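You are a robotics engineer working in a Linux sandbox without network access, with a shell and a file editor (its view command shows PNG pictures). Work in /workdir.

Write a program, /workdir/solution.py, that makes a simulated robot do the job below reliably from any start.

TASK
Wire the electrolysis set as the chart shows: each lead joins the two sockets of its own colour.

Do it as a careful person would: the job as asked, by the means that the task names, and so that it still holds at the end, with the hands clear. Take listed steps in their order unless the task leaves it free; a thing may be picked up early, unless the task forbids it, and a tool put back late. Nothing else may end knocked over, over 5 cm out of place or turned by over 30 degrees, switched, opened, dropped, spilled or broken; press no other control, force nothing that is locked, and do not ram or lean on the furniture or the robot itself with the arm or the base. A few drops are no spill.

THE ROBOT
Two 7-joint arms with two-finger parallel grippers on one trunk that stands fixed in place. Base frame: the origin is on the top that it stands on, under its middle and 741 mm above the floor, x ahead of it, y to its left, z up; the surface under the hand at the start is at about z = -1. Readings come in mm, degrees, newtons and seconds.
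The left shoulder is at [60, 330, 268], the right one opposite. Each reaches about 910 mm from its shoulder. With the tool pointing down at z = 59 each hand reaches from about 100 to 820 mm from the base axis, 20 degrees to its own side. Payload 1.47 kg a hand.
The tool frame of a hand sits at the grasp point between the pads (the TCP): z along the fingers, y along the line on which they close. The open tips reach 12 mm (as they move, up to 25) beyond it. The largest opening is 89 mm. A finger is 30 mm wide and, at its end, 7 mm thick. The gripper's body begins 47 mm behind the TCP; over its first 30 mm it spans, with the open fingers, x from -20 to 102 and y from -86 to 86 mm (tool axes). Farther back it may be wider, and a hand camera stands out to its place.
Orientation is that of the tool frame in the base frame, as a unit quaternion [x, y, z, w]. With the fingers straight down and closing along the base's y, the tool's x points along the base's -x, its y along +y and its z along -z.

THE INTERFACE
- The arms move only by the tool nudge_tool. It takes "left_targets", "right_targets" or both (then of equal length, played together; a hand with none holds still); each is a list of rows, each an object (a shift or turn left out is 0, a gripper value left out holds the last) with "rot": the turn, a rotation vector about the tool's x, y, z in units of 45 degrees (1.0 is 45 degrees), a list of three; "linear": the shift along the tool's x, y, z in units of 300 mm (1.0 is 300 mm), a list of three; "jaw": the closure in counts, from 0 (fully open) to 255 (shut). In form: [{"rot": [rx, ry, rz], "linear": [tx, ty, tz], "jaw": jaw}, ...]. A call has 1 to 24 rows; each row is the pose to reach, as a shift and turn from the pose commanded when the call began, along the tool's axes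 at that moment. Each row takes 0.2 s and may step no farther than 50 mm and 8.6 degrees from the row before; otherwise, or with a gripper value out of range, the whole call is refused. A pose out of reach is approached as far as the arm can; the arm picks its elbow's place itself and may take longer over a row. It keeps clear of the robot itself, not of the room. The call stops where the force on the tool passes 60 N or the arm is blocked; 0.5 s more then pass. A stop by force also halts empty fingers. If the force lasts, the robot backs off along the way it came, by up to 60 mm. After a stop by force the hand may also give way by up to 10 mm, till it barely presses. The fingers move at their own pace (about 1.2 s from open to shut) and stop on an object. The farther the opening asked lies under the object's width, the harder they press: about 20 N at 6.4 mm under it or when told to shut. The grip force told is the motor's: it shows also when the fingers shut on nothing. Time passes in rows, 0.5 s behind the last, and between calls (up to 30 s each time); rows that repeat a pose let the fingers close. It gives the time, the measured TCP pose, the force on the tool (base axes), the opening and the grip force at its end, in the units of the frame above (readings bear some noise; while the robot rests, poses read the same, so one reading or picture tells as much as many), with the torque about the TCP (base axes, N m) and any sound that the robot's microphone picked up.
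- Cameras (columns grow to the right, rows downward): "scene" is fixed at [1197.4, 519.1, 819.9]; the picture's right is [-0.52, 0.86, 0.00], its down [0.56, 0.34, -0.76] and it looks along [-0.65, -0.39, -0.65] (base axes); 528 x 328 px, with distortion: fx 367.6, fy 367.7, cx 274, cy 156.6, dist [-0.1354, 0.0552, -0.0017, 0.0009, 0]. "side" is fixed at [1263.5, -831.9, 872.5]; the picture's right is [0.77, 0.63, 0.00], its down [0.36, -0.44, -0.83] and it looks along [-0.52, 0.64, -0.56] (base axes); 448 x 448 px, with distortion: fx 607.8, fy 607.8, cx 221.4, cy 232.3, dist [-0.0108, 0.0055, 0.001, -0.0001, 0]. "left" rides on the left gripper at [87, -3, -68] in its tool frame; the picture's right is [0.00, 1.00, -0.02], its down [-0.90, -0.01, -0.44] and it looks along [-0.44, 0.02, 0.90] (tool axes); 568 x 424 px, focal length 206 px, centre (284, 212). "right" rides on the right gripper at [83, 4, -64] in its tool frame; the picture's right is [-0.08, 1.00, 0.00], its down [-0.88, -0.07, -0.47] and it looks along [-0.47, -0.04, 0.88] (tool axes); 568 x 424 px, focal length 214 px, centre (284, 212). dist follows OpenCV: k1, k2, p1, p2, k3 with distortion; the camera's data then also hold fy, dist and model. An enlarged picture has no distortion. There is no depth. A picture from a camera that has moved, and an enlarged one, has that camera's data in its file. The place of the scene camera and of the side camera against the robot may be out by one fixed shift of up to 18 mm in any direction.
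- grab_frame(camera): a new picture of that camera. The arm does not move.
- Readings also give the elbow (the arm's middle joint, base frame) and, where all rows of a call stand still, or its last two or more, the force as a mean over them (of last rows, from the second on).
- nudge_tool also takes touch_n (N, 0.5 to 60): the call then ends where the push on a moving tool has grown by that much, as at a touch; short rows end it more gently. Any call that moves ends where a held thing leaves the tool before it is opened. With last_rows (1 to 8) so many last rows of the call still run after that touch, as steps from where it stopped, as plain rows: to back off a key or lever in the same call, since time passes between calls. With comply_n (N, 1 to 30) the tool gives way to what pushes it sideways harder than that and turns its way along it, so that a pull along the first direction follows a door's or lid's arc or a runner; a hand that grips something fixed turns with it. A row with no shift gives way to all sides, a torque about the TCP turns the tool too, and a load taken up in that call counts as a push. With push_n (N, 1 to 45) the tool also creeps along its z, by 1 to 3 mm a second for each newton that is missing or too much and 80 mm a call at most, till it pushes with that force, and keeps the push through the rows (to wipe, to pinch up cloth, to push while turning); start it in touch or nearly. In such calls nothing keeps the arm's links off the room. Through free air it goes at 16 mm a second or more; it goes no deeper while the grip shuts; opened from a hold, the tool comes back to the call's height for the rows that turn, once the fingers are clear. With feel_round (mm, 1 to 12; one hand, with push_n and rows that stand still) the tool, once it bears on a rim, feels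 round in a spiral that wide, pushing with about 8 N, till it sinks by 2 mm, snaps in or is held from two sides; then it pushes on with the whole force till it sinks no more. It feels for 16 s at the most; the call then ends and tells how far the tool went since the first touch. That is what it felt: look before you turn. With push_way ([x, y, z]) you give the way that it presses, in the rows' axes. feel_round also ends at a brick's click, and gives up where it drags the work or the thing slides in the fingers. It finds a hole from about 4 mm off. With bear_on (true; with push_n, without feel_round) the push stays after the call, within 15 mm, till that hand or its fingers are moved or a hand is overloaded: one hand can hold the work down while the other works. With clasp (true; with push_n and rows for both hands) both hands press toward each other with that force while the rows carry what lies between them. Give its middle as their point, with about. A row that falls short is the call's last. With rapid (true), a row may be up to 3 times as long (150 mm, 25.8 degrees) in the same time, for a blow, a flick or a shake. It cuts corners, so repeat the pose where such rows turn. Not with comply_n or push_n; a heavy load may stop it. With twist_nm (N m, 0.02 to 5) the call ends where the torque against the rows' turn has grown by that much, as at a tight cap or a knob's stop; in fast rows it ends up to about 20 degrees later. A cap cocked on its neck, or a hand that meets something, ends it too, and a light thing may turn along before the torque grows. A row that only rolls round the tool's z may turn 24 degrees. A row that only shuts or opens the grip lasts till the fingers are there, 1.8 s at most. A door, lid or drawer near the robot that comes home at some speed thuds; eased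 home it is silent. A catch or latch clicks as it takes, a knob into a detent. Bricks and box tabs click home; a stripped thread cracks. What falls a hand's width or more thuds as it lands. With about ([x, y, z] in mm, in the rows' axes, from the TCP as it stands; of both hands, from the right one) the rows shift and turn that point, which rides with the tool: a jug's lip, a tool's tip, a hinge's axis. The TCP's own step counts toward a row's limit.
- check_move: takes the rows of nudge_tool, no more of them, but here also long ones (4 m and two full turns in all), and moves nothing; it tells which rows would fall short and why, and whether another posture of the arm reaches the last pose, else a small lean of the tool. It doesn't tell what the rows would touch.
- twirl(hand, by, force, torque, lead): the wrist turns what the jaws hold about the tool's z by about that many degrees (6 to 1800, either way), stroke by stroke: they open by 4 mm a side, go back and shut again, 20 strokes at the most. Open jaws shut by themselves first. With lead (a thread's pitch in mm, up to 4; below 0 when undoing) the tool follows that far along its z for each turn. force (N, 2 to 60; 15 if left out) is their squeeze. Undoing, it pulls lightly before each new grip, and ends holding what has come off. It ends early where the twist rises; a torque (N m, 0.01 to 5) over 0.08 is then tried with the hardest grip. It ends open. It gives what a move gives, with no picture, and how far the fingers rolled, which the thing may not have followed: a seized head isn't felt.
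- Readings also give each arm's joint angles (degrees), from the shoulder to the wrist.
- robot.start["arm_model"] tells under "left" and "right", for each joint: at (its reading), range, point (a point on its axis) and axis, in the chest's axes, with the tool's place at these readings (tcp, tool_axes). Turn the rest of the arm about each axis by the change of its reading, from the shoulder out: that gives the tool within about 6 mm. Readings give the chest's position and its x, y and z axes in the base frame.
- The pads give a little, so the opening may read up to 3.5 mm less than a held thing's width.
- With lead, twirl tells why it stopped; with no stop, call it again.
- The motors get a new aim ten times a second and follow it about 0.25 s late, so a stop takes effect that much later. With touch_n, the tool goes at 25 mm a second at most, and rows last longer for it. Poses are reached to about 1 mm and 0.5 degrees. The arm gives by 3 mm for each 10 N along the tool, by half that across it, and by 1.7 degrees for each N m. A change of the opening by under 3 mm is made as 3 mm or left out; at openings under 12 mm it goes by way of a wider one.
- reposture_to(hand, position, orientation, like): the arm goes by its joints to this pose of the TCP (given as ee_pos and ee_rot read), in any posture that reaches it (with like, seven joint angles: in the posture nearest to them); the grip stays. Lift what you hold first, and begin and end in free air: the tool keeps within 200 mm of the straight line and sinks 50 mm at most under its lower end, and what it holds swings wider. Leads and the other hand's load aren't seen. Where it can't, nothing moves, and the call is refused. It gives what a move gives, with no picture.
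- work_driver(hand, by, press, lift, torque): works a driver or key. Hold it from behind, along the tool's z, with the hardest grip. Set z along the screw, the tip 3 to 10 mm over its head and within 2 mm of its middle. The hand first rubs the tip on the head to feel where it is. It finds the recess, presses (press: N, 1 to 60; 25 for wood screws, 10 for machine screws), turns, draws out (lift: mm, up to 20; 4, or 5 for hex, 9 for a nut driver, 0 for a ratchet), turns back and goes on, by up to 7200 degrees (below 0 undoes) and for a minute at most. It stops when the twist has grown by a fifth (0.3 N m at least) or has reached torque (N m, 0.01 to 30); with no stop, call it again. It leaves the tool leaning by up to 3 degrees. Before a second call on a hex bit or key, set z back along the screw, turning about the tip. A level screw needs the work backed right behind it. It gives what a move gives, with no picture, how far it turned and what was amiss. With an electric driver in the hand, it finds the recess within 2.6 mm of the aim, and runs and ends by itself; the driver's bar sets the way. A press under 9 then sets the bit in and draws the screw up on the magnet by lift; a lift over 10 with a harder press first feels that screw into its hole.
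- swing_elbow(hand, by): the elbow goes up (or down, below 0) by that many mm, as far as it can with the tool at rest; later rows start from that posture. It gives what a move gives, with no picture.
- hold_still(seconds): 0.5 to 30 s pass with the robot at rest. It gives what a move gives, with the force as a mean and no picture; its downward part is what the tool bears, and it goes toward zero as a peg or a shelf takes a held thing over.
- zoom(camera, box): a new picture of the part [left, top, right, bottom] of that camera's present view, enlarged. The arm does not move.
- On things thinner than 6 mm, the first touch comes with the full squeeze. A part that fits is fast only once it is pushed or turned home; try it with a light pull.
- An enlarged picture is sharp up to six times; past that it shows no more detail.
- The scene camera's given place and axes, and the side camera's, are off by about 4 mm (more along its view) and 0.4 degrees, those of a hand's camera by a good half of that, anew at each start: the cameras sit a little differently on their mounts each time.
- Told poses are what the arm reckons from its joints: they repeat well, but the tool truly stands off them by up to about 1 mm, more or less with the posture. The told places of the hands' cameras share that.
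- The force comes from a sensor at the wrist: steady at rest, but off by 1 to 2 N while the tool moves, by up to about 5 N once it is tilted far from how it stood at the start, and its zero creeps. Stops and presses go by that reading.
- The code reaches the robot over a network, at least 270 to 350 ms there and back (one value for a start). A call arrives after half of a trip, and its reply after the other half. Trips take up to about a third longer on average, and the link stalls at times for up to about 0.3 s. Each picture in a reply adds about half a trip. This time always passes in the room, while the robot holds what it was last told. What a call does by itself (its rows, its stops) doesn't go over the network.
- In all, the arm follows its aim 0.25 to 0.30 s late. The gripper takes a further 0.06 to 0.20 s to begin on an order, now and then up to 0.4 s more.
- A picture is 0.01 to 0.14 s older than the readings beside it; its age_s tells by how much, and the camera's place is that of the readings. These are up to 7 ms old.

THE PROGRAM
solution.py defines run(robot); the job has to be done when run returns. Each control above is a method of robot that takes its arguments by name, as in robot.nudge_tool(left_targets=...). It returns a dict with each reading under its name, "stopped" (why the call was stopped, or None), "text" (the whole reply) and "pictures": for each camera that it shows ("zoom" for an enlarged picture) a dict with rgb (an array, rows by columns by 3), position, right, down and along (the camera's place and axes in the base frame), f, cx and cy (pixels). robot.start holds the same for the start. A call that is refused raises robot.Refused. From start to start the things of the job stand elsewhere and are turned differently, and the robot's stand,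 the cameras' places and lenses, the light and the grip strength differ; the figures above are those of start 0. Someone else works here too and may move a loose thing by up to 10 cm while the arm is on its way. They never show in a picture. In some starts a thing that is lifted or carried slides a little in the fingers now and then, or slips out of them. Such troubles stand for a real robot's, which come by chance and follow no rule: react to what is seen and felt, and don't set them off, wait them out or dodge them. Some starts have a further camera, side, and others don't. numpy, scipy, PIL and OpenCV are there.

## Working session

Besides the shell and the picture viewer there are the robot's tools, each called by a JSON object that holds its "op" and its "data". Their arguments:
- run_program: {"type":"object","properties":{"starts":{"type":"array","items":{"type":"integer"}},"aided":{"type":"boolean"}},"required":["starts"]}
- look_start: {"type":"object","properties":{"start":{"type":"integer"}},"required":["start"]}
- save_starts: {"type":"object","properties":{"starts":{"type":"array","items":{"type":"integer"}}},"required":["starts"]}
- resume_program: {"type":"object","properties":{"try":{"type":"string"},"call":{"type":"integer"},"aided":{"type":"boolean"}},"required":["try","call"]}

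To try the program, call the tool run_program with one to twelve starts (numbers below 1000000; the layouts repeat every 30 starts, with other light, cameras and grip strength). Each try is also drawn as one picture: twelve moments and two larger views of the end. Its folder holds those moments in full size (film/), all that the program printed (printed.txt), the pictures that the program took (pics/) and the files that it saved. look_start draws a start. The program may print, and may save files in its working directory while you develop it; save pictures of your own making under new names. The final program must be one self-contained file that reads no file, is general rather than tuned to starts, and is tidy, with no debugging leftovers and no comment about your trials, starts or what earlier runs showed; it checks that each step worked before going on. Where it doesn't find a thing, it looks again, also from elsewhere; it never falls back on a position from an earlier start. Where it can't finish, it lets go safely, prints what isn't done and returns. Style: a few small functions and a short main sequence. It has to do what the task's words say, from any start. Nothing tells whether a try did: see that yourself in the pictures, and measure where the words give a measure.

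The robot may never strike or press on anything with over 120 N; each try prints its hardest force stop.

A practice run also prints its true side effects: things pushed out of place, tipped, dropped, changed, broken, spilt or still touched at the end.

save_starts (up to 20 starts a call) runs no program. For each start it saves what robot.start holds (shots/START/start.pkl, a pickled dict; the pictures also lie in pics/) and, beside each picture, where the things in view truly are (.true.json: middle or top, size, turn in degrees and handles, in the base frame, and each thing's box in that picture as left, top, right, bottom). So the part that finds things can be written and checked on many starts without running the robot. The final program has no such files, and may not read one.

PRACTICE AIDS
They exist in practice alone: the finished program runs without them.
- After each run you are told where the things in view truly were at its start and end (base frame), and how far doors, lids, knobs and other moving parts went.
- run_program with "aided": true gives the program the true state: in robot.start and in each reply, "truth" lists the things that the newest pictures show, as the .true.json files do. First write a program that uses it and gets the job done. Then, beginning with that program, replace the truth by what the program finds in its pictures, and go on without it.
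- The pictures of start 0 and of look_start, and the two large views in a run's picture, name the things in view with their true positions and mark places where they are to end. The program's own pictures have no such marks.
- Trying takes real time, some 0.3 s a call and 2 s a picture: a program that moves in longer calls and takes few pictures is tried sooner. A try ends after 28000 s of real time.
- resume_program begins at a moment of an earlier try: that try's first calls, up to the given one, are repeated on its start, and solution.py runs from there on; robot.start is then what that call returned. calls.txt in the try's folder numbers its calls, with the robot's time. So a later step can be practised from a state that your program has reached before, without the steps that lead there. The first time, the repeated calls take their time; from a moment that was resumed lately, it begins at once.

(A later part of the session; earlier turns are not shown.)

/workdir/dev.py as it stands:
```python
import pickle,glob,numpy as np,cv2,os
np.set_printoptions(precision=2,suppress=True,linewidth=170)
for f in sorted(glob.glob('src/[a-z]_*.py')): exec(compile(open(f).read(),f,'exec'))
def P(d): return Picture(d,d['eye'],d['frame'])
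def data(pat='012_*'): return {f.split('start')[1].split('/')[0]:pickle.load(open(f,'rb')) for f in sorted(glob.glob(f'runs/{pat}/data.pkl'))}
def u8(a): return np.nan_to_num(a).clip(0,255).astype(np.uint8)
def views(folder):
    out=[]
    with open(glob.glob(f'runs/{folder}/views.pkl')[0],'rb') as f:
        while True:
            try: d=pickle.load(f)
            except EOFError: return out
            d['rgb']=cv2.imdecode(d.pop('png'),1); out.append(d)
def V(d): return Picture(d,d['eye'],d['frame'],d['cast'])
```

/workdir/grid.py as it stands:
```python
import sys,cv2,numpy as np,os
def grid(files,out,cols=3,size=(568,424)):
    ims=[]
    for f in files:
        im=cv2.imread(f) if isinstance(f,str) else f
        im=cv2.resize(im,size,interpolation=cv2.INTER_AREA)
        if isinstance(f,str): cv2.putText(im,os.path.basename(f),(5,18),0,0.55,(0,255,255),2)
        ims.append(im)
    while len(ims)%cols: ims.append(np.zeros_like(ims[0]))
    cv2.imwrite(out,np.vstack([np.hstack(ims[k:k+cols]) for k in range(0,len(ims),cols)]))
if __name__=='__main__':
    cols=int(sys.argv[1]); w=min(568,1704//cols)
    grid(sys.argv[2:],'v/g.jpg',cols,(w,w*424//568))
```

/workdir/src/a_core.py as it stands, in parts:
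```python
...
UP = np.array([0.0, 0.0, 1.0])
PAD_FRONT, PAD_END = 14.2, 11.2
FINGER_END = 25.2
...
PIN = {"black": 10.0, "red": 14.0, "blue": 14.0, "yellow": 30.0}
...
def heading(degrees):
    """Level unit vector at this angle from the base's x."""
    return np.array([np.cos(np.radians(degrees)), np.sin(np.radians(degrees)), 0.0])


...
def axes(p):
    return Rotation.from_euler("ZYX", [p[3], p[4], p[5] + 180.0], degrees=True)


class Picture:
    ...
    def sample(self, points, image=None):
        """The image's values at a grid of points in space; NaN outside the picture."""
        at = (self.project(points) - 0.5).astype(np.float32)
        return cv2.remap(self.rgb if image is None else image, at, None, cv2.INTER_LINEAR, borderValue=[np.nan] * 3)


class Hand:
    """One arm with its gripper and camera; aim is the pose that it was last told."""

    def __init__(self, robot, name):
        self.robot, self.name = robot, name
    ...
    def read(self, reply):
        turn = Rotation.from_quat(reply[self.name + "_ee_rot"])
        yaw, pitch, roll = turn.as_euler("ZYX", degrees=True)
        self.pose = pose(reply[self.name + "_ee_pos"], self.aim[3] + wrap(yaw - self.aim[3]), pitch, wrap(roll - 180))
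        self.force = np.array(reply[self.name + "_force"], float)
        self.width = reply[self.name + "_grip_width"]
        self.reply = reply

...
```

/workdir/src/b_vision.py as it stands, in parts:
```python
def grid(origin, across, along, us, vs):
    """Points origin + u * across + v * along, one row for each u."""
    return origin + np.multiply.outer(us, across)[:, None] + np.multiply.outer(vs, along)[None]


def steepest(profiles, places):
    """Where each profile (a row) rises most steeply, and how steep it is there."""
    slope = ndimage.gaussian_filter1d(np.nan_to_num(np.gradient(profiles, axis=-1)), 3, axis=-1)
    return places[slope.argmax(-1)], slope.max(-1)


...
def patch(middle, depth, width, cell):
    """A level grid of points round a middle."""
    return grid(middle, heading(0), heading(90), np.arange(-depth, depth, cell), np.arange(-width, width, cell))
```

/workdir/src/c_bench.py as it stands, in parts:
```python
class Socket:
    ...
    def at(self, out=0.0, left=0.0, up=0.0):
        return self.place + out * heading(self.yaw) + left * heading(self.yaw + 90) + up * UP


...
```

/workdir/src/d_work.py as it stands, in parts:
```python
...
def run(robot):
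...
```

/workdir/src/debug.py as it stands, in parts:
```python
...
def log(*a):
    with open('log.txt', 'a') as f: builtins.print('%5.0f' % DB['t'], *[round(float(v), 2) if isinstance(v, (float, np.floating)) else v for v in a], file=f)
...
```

View /workdir/v/g.jpg

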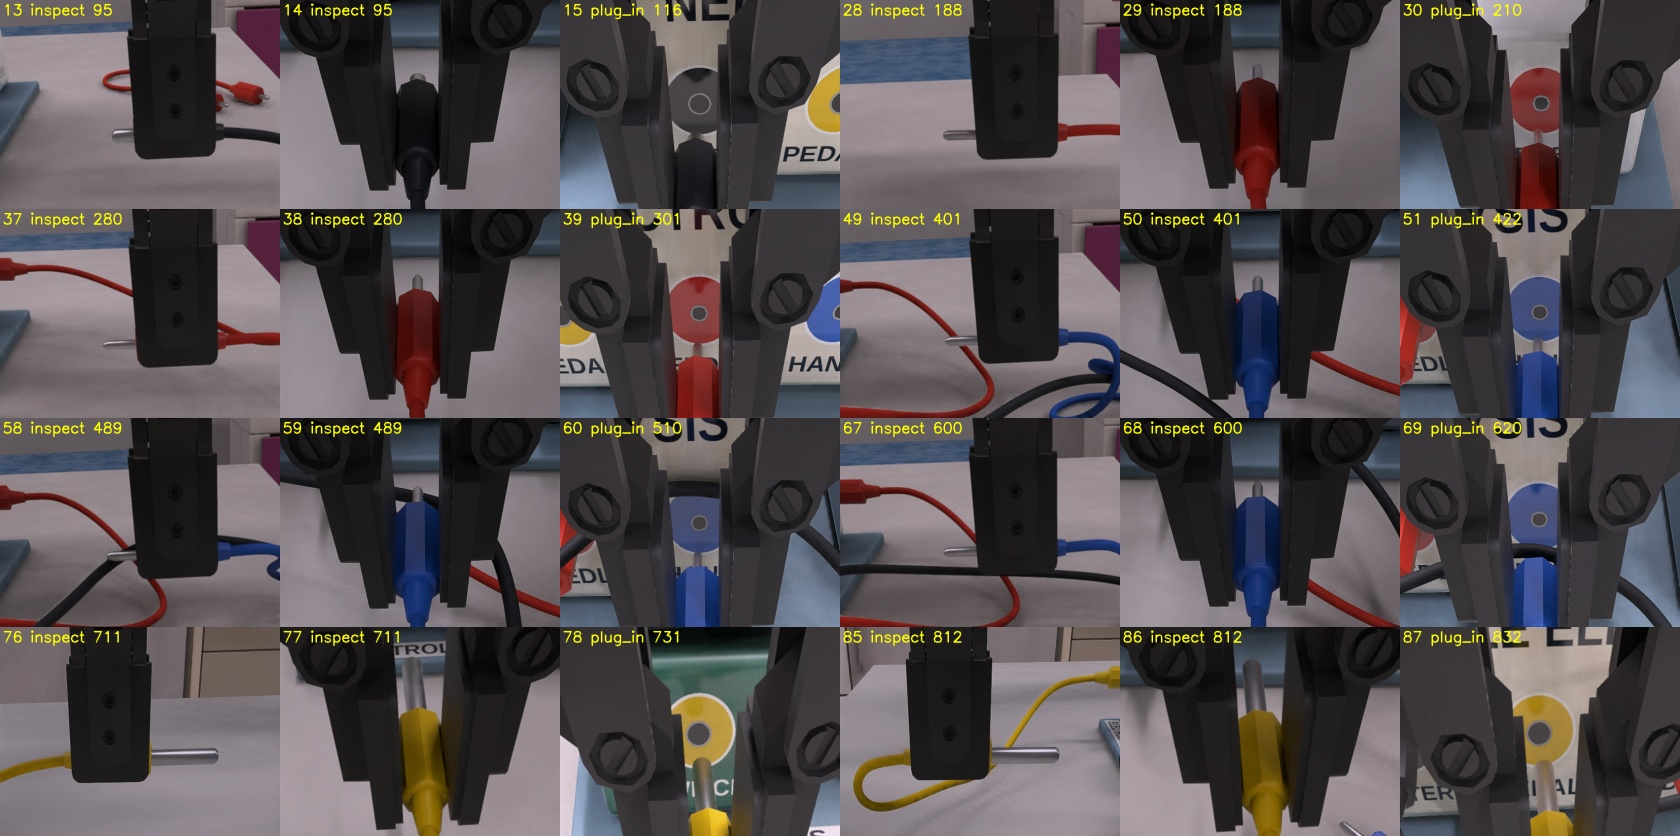

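```bash
cd /workdir && cat > t7.py <<'E'
from dev import *
from grid import grid as G
import sys
ims=[]
for a in sys.argv[2:]:
    run,*sel=a.split(':')
    W=[d for d in views(run) if d['tag']=='survey']
    pts=patch(np.array([590,-20,2]),230,620,1.25)
    for k in ([int(v) for v in sel[0].split(',')] if sel else range(len(W)//2)):
        k%=len(W)//2
        m=[V(d).sample(pts) for d in W[2*k:2*k+2]]; m=[x/np.nanmedian(x)*170 for x in m]
        im=u8(np.where(np.isnan(m[1])|(np.isfinite(m[0])&(pts[...,1:2]>-30)),*m))[...,::-1].copy()
        cv2.putText(im,f"{run[9:]}:{k} t{W[2*k]['t']:.0f}",(5,355),0,1,(0,255,255),2); ims.append(im)
c=int(sys.argv[1]); w=min(992,1560//c)
G(ims,'v/g.jpg',c,(w,w*368//992))
E
python3 t7.py 2 014_start0:1,2,5,6,7,8,-1 014_start3:6,7,8,9,-1
```

```text
(no output)
```

View /workdir/v/g.jpg

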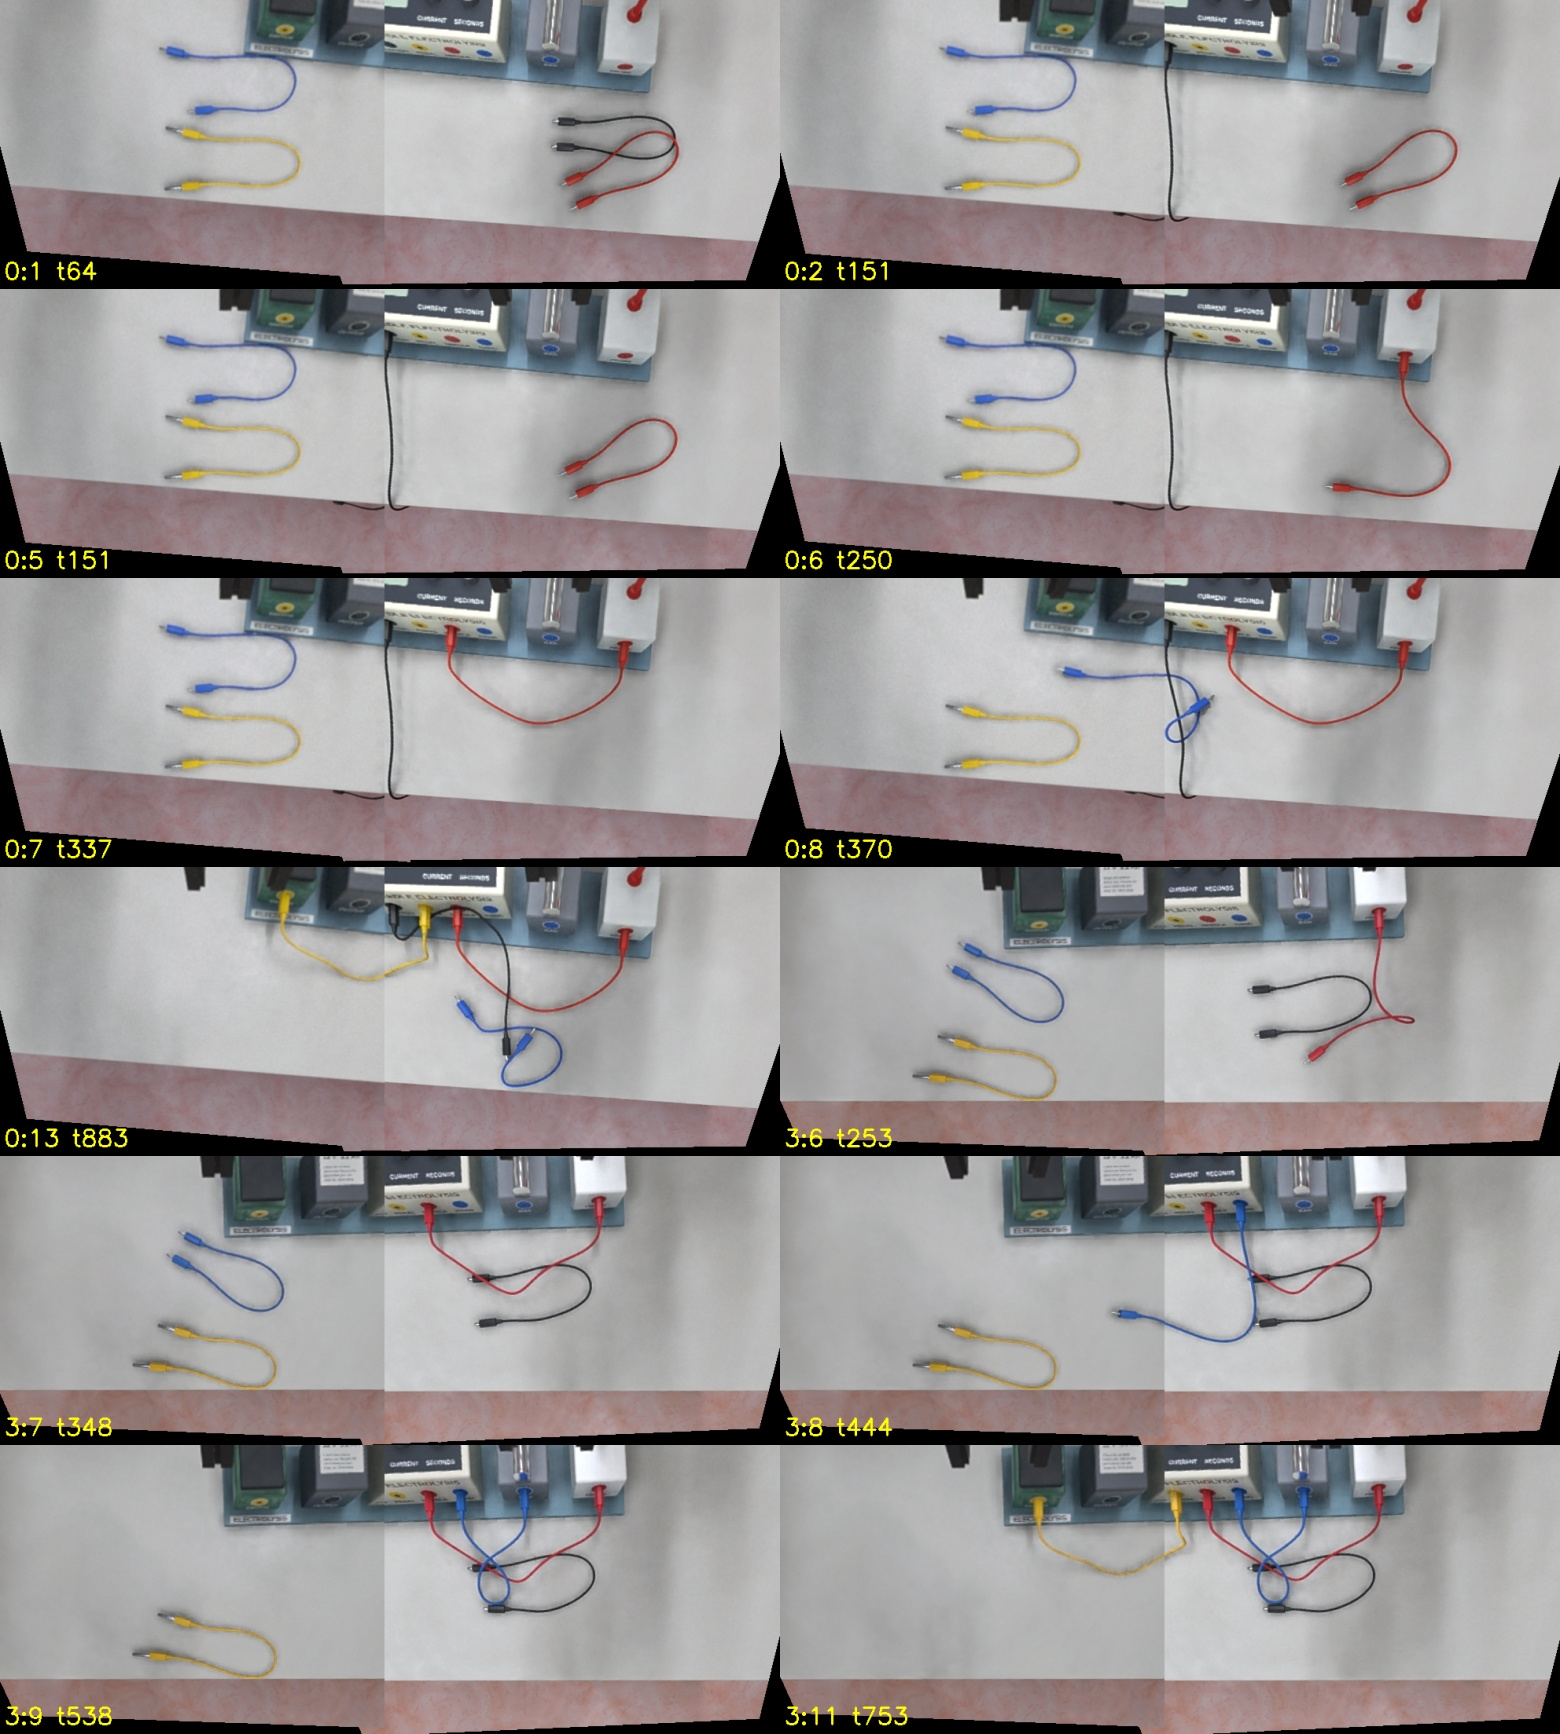

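```bash
cd /workdir && cat >> src/b_vision.py <<'E'


def finger_shift(view, width):
    """How far the nearer finger appears off its true place, seen from the side (tool frame)."""
    end = np.array([0, np.sign(view.eye[1]) * (width / 2 + 6), FINGER_END])
    span, ahead = np.arange(-7, 7, 0.1), heading(180)

    def edge(origin, out, other, places):
        light = np.log(view.sample(grid(origin, other, out, places, span)).max(-1) + 20)
        return np.median(steepest(light, span)[0]) * out

    sides = [edge(end + PAD_FRONT * way, way, -UP, np.arange(4, 30)) for way in (ahead, -ahead)]
    return edge(end, UP, ahead, np.arange(-9, 10)) + np.mean(sides, 0)


def plug_outline(colour):
    """Points on a plug's outline, as (behind its shoulder, off its axis): lengthwise edges, crosswise edges."""
    pin, radius = PIN[colour], PIN_RADIUS[colour]
    behind = np.arange(2 - pin, 40, 0.5)
    half = np.interp(behind, [-0.1, 0, 24, 24.1, 33, 33.1], [radius, 7.4, 7.4, 5, 3.2, 2.2])
    face = [(0, r) for r in np.arange(radius + 0.5, 7, 0.25)] + [(-pin, r) for r in np.arange(0, 1, 0.15)]
    return [np.vstack([edge, edge * [1, -1]]) for edge in (np.column_stack([behind, half]), np.array(face))]


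def fit_held_plug(view, colour):
    """The held plug's shoulder and its pitch, from a side view in the tool frame; also how well they fit."""
    cell = 0.2
    points = grid(0, heading(0), UP, np.arange(-70, 40, cell), np.arange(-10, 50, cell))
    image = ndimage.gaussian_filter(np.log(np.nan_to_num(view.sample(points)) + 20), (1, 1, 0))
    hidden = (np.abs(points[..., 0]) < PAD_FRONT + 1.8) & (points[..., 2] < FINGER_END + 5)
    edges = []
    for axis in (1, 0):
        edge = np.sqrt(np.abs(np.gradient(image, cell, axis=axis)).max(-1))
        edges.append(np.where(hidden, 0, edge - 0.3).astype(np.float32))
    possible = (np.abs(points[..., 0] + 20) < 12) & (np.abs(points[..., 2] - 18) < 10)
    fits = []
    for pitch in np.arange(-24, 25):
        score, turn = 0, np.array([heading(pitch)[:2], heading(pitch + 90)[:2]])
        for edge, outline in zip(edges, plug_outline(colour)):
            pattern = np.zeros((441, 241), np.float32)
            np.add.at(pattern, tuple(np.round(outline @ turn / cell + [220, 120]).astype(int).T), 1)
            score = score + cv2.filter2D(edge, -1, pattern, borderType=cv2.BORDER_CONSTANT) * possible
        fits.append((score.max(), points.reshape(-1, 3)[score.argmax()], pitch))
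    return max(fits, key=lambda fit: fit[0])
E
sed -i 's/^PIN = .*/&\nPIN_RADIUS = {"black": 2.75, "red": 2.0, "blue": 2.0, "yellow": 3.2}/' src/a_core.py
python3 - <<'E'
s=open('src/a_core.py').read()
s=s.replace('''borderValue=[np.nan] * 3)
''','''borderValue=[np.nan] * 3)

    def in_tool_frame(self, p):
        inward = axes(p).inv()
        self.eye, self.frame = inward.apply(self.eye - p[:3]), inward.as_matrix() @ self.frame
        return self
''')
open('src/a_core.py','w').write(s)
E
cat > t8.py <<'E'
from dev import *
import sys,re,time
ims=[]
for run in sys.argv[1:]:
    W=views(run);col={}
    for l in open(f'runs/{run}/log.txt'):
        w=l.split()
        if w[1]=='PLAN': c=w[2]
        if w[1]=='view': col[int(w[2])]=c
    for i,d in enumerate(W):
        if d['tag']=='inspect' and d['width']>20:
            o=d['poses']['left' if d['hand']=='right' else 'right']
            v=V(d).in_tool_frame(o); sh=finger_shift(v,13.3); v.eye=v.eye-sh
            t=time.time();s,p,a=fit_held_plug(v,col[i])
            print(run[9:],i,col[i],sh,'%.1f'%s,p,a,'%.1fs'%(time.time()-t))
            im=u8(1.4*v.sample(grid(0,UP,heading(0),np.arange(2,36,1/6),np.arange(-55,30,1/6))))[...,::-1].copy()
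            for q in np.vstack(plug_outline(col[i]))[::2]@np.array([heading(a)[:2],heading(a+90)[:2]])+p[[0,2]]: cv2.circle(im,(int(round((q[0]+55)*6)),int(round((q[1]-2)*6))),0,(0,255,0))
            cv2.putText(im,f"{run[9:]}:{i}",(5,25),0,.8,(0,255,255),2);ims.append(im)
while len(ims)%3: ims.append(0*ims[0])
cv2.imwrite('v/a.png',np.vstack([np.hstack(ims[k:k+3]) for k in range(0,len(ims),3)]))
E
python3 t8.py 014_start0 014_start3
```

```text
Traceback (most recent call last):
  File "/workdir/t8.py", line 9, in <module>
    if w[1]=='view': col[int(w[2])]=c
                                    ^
NameError: name 'c' is not defined
```

View /workdir/v/a.png

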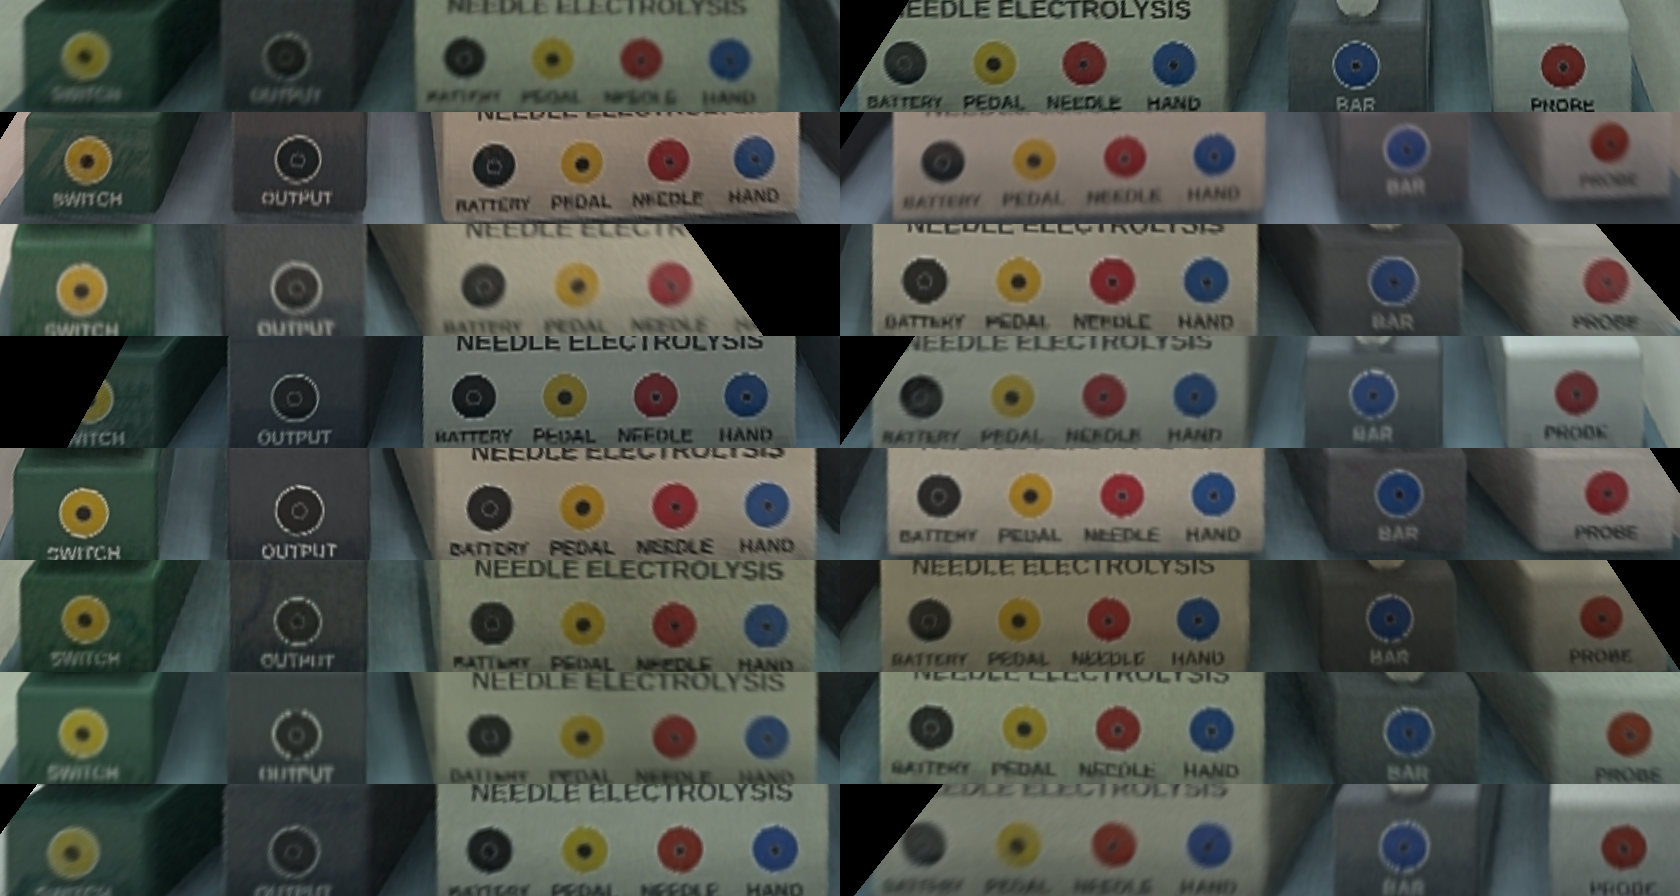

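```bash
cd /workdir && rm v/a.png; sed -i 's/;col={}/;col={};c=0/' t8.py && python3 t8.py 014_start0 014_start3
```

```text
0 13 black [ 1.2 -0.   1.4] 46.3 [-16.4   0.   19.4] 1 0.8s
0 28 red [ 2.3 -0.   1.5] 65.3 [-16.2   0.   19. ] 0 0.8s
0 37 red [ 1.6 -0.   0.6] 50.0 [-16.4   0.   19.8] -1 0.8s
0 49 blue [ 1.75 -0.    0.3 ] 59.4 [-16.2   0.   19.6] 0 0.8s
0 58 blue [ 2.42 -0.    1.8 ] 56.2 [-16.4   0.   16.4] 0 0.8s
0 67 blue [ 1.85 -0.    1.6 ] 48.8 [-16.2   0.   18.4] 0 0.8s
0 76 yellow [ 0.4 -0.  -0.1] 82.5 [-16.4   0.   19.4] 1 0.8s
0 85 yellow [-0.6  0.  -0.3] 87.7 [-16.4   0.   19.6] 1 0.8s
3 33 red [-0.3  0.   1.7] 53.5 [-17.2   0.   23.2] -2 0.8s
3 42 red [-0.75  0.    1.7 ] 59.3 [-16.8   0.   19.8] 0 0.8s
3 51 blue [ 0.07 -0.    0.7 ] 59.2 [-16.4   0.   19.6] 0 0.8s
3 60 blue [-0.95  0.    2.5 ] 65.1 [-16.6   0.   19.2] 0 0.8s
3 69 yellow [ 2.  -0.   0.1] 79.2 [-16.6   0.   19.6] 0 0.8s
3 78 yellow [ 0.5 -0.   0.7] 82.6 [-16.4   0.   20. ] 1 0.8s
```

View /workdir/v/a.png

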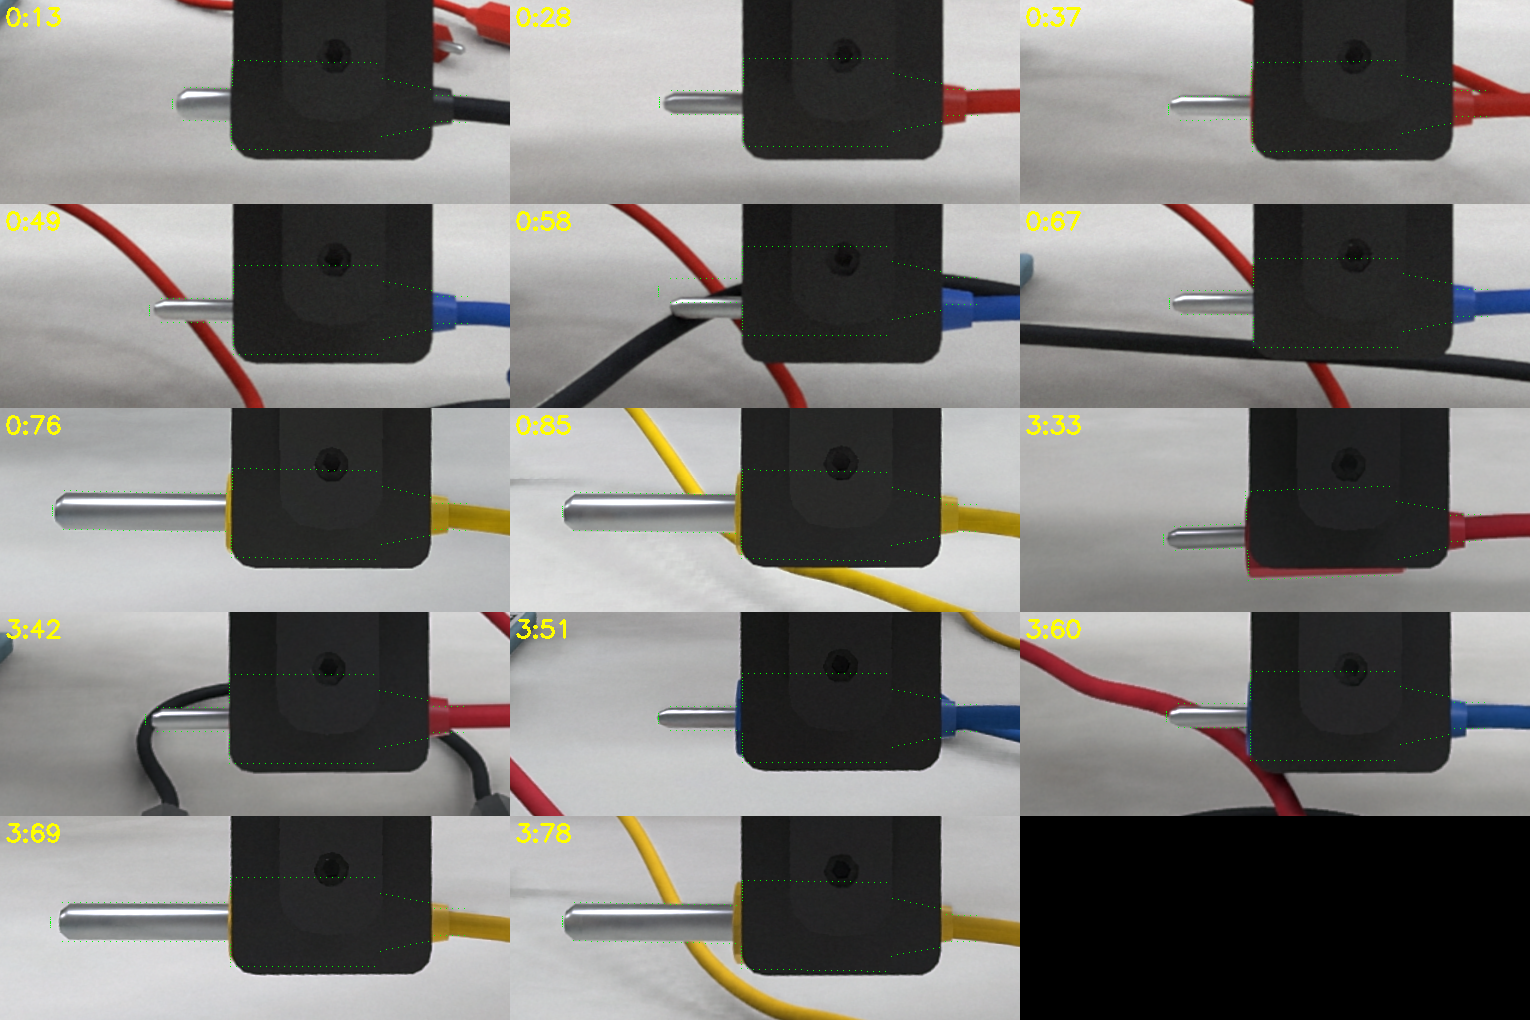

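```bash
cd /workdir && python3 - <<'E'
s=open('src/b_vision.py').read()
s=s.replace("[-0.1, 0, 24, 24.1, 33, 33.1], [radius, 7.4, 7.4, 5, 3.2, 2.2]","[-0.1, 0, 26, 26.1, 36, 36.1], [radius, 7.3, 7.3, 5, 2.9, 2.1]").replace("np.arange(2 - pin, 40, 0.5)","np.arange(2 - pin, 43, 0.5)")
s=s.replace("< PAD_FRONT + 1.8)","< 17.5)").replace("end + PAD_FRONT * way","end + 16 * way")
s+='''

def hole_offset(view, place, yaw):
    """How far the thin bright ring round a socket's hole lies off this place, and how clear it is."""
    ticks = np.arange(-10, 10.01, 0.1)
    points = grid(place, UP, heading(yaw + 90), ticks, ticks)
    light = np.log(np.nan_to_num(view.sample(points)).min(-1) + 20)
    thin = np.minimum(ndimage.white_tophat(ndimage.gaussian_filter(light, 1), 13), 0.25)
    distance = np.linalg.norm(points - place, axis=-1)
    rings = [np.abs(distance - radius) < 0.2 for radius in np.arange(2.3, 4.8, 0.15)]
    score = np.max([cv2.filter2D(thin, -1, ring / ring.sum()) for ring in rings], 0) * (distance < 5)
    return points.reshape(-1, 3)[score.argmax()] - place, score.max()
'''
open('src/b_vision.py','w').write(s)
E
sed -i 's/^PIN_RADIUS.*/PIN_RADIUS = {"black": 2.5, "red": 1.6, "blue": 1.6, "yellow": 3.0}/' src/a_core.py
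cat > t9.py <<'E'
from dev import *
import sys
for run in sys.argv[1:]:
    for i,d in enumerate(views(run)):
        if d['tag']=='plug_in':
            o,s=hole_offset(V(d),d['at'],d['pose'][3]); print(run[9:],i,d['hand'],o[1:],'%.2f'%s, end=' | ')
E
python3 t9.py 014_start0 014_start3; grep push runs/014_start3/log.txt | awk '{printf "%s/%s ", $3,$5; if ($NF=="True") print ""}'
```

```text
0 15 left [ 0.2 -0.2] 0.25 | 0 30 left [-0. -0.] 0.25 | 0 39 left [-0.1 -0. ] 0.25 | 0 51 left [-0.1 -0.2] 0.25 | 0 60 left [-0.1 -0.3] 0.24 | 0 69 left [-0.1  0.1] 0.25 | 0 78 right [-0.2 -1.1] 0.25 | 0 87 right [-0.2 -0.6] 0.25 | 3 35 left [-0.  -0.3] 0.25 | 3 44 left [ 0.1 -0.3] 0.25 | 3 53 right [-0.1 -0.2] 0.25 | 3 62 left [-0. -0.] 0.25 | 3 71 right [-0.  -0.1] 0.25 | 3 80 right [-0.1 -0.1] 0.25 | -0.48/14.5 -0.08/12.11 1.97/10.71 3.5/9.2 5.71/7.7 6.82/7.11 6.32/4.91 9.31/4.71 11.94/4.0 14.84/3.49 17.95/3.19 21.24/2.99 24.84/2.0 25.71/-0.19 28.52/-0.98 
36/left 0.49/12.81 0.0/10.61 1.9/8.93 3.8/6.93 6.87/6.42 7.27/4.02 9.96/3.52 12.7/2.23 14.31/2.23 17.1/1.34 16.51/-0.56 19.62/-0.56 19.93/-3.75 
45/left -0.12/12.61 2.09/11.18 2.43/9.51 4.56/8.39 5.61/6.58 6.71/5.09 9.16/4.63 10.95/4.2 13.53/3.4 17.28/2.99 16.13/0.29 
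54/right 0.31/13.07 1.01/11.29 2.83/8.79 5.73/8.08 5.91/7.1 7.22/4.99 10.41/4.38 12.03/3.89 13.81/3.59 17.22/3.08 19.5/1.88 18.16/-1.82 
63/left 0.2/31.27 0.3/28.96 -0.01/26.56 0.4/24.17 1.52/21.48 0.39/18.35 2.42/16.86 4.72/15.55 7.95/14.65 5.31/11.07 7.14/9.16 9.01/8.97 10.72/8.27 12.62/7.76 16.31/7.16 19.94/6.44 18.09/3.96 17.6/1.65 17.29/-2.57 
72/right 0.3/31.7 0.01/28.78 0.51/26.6 3.0/25.58 1.93/22.55 1.45/20.05 3.22/17.08 5.68/16.17 6.5/14.31 6.36/12.04 7.31/9.82 9.81/8.93 12.32/8.62 13.9/7.49 16.84/7.09 19.3/6.68 18.06/3.57 18.66/1.87 18.16/-0.73 19.42/-1.84 
81/right 
```

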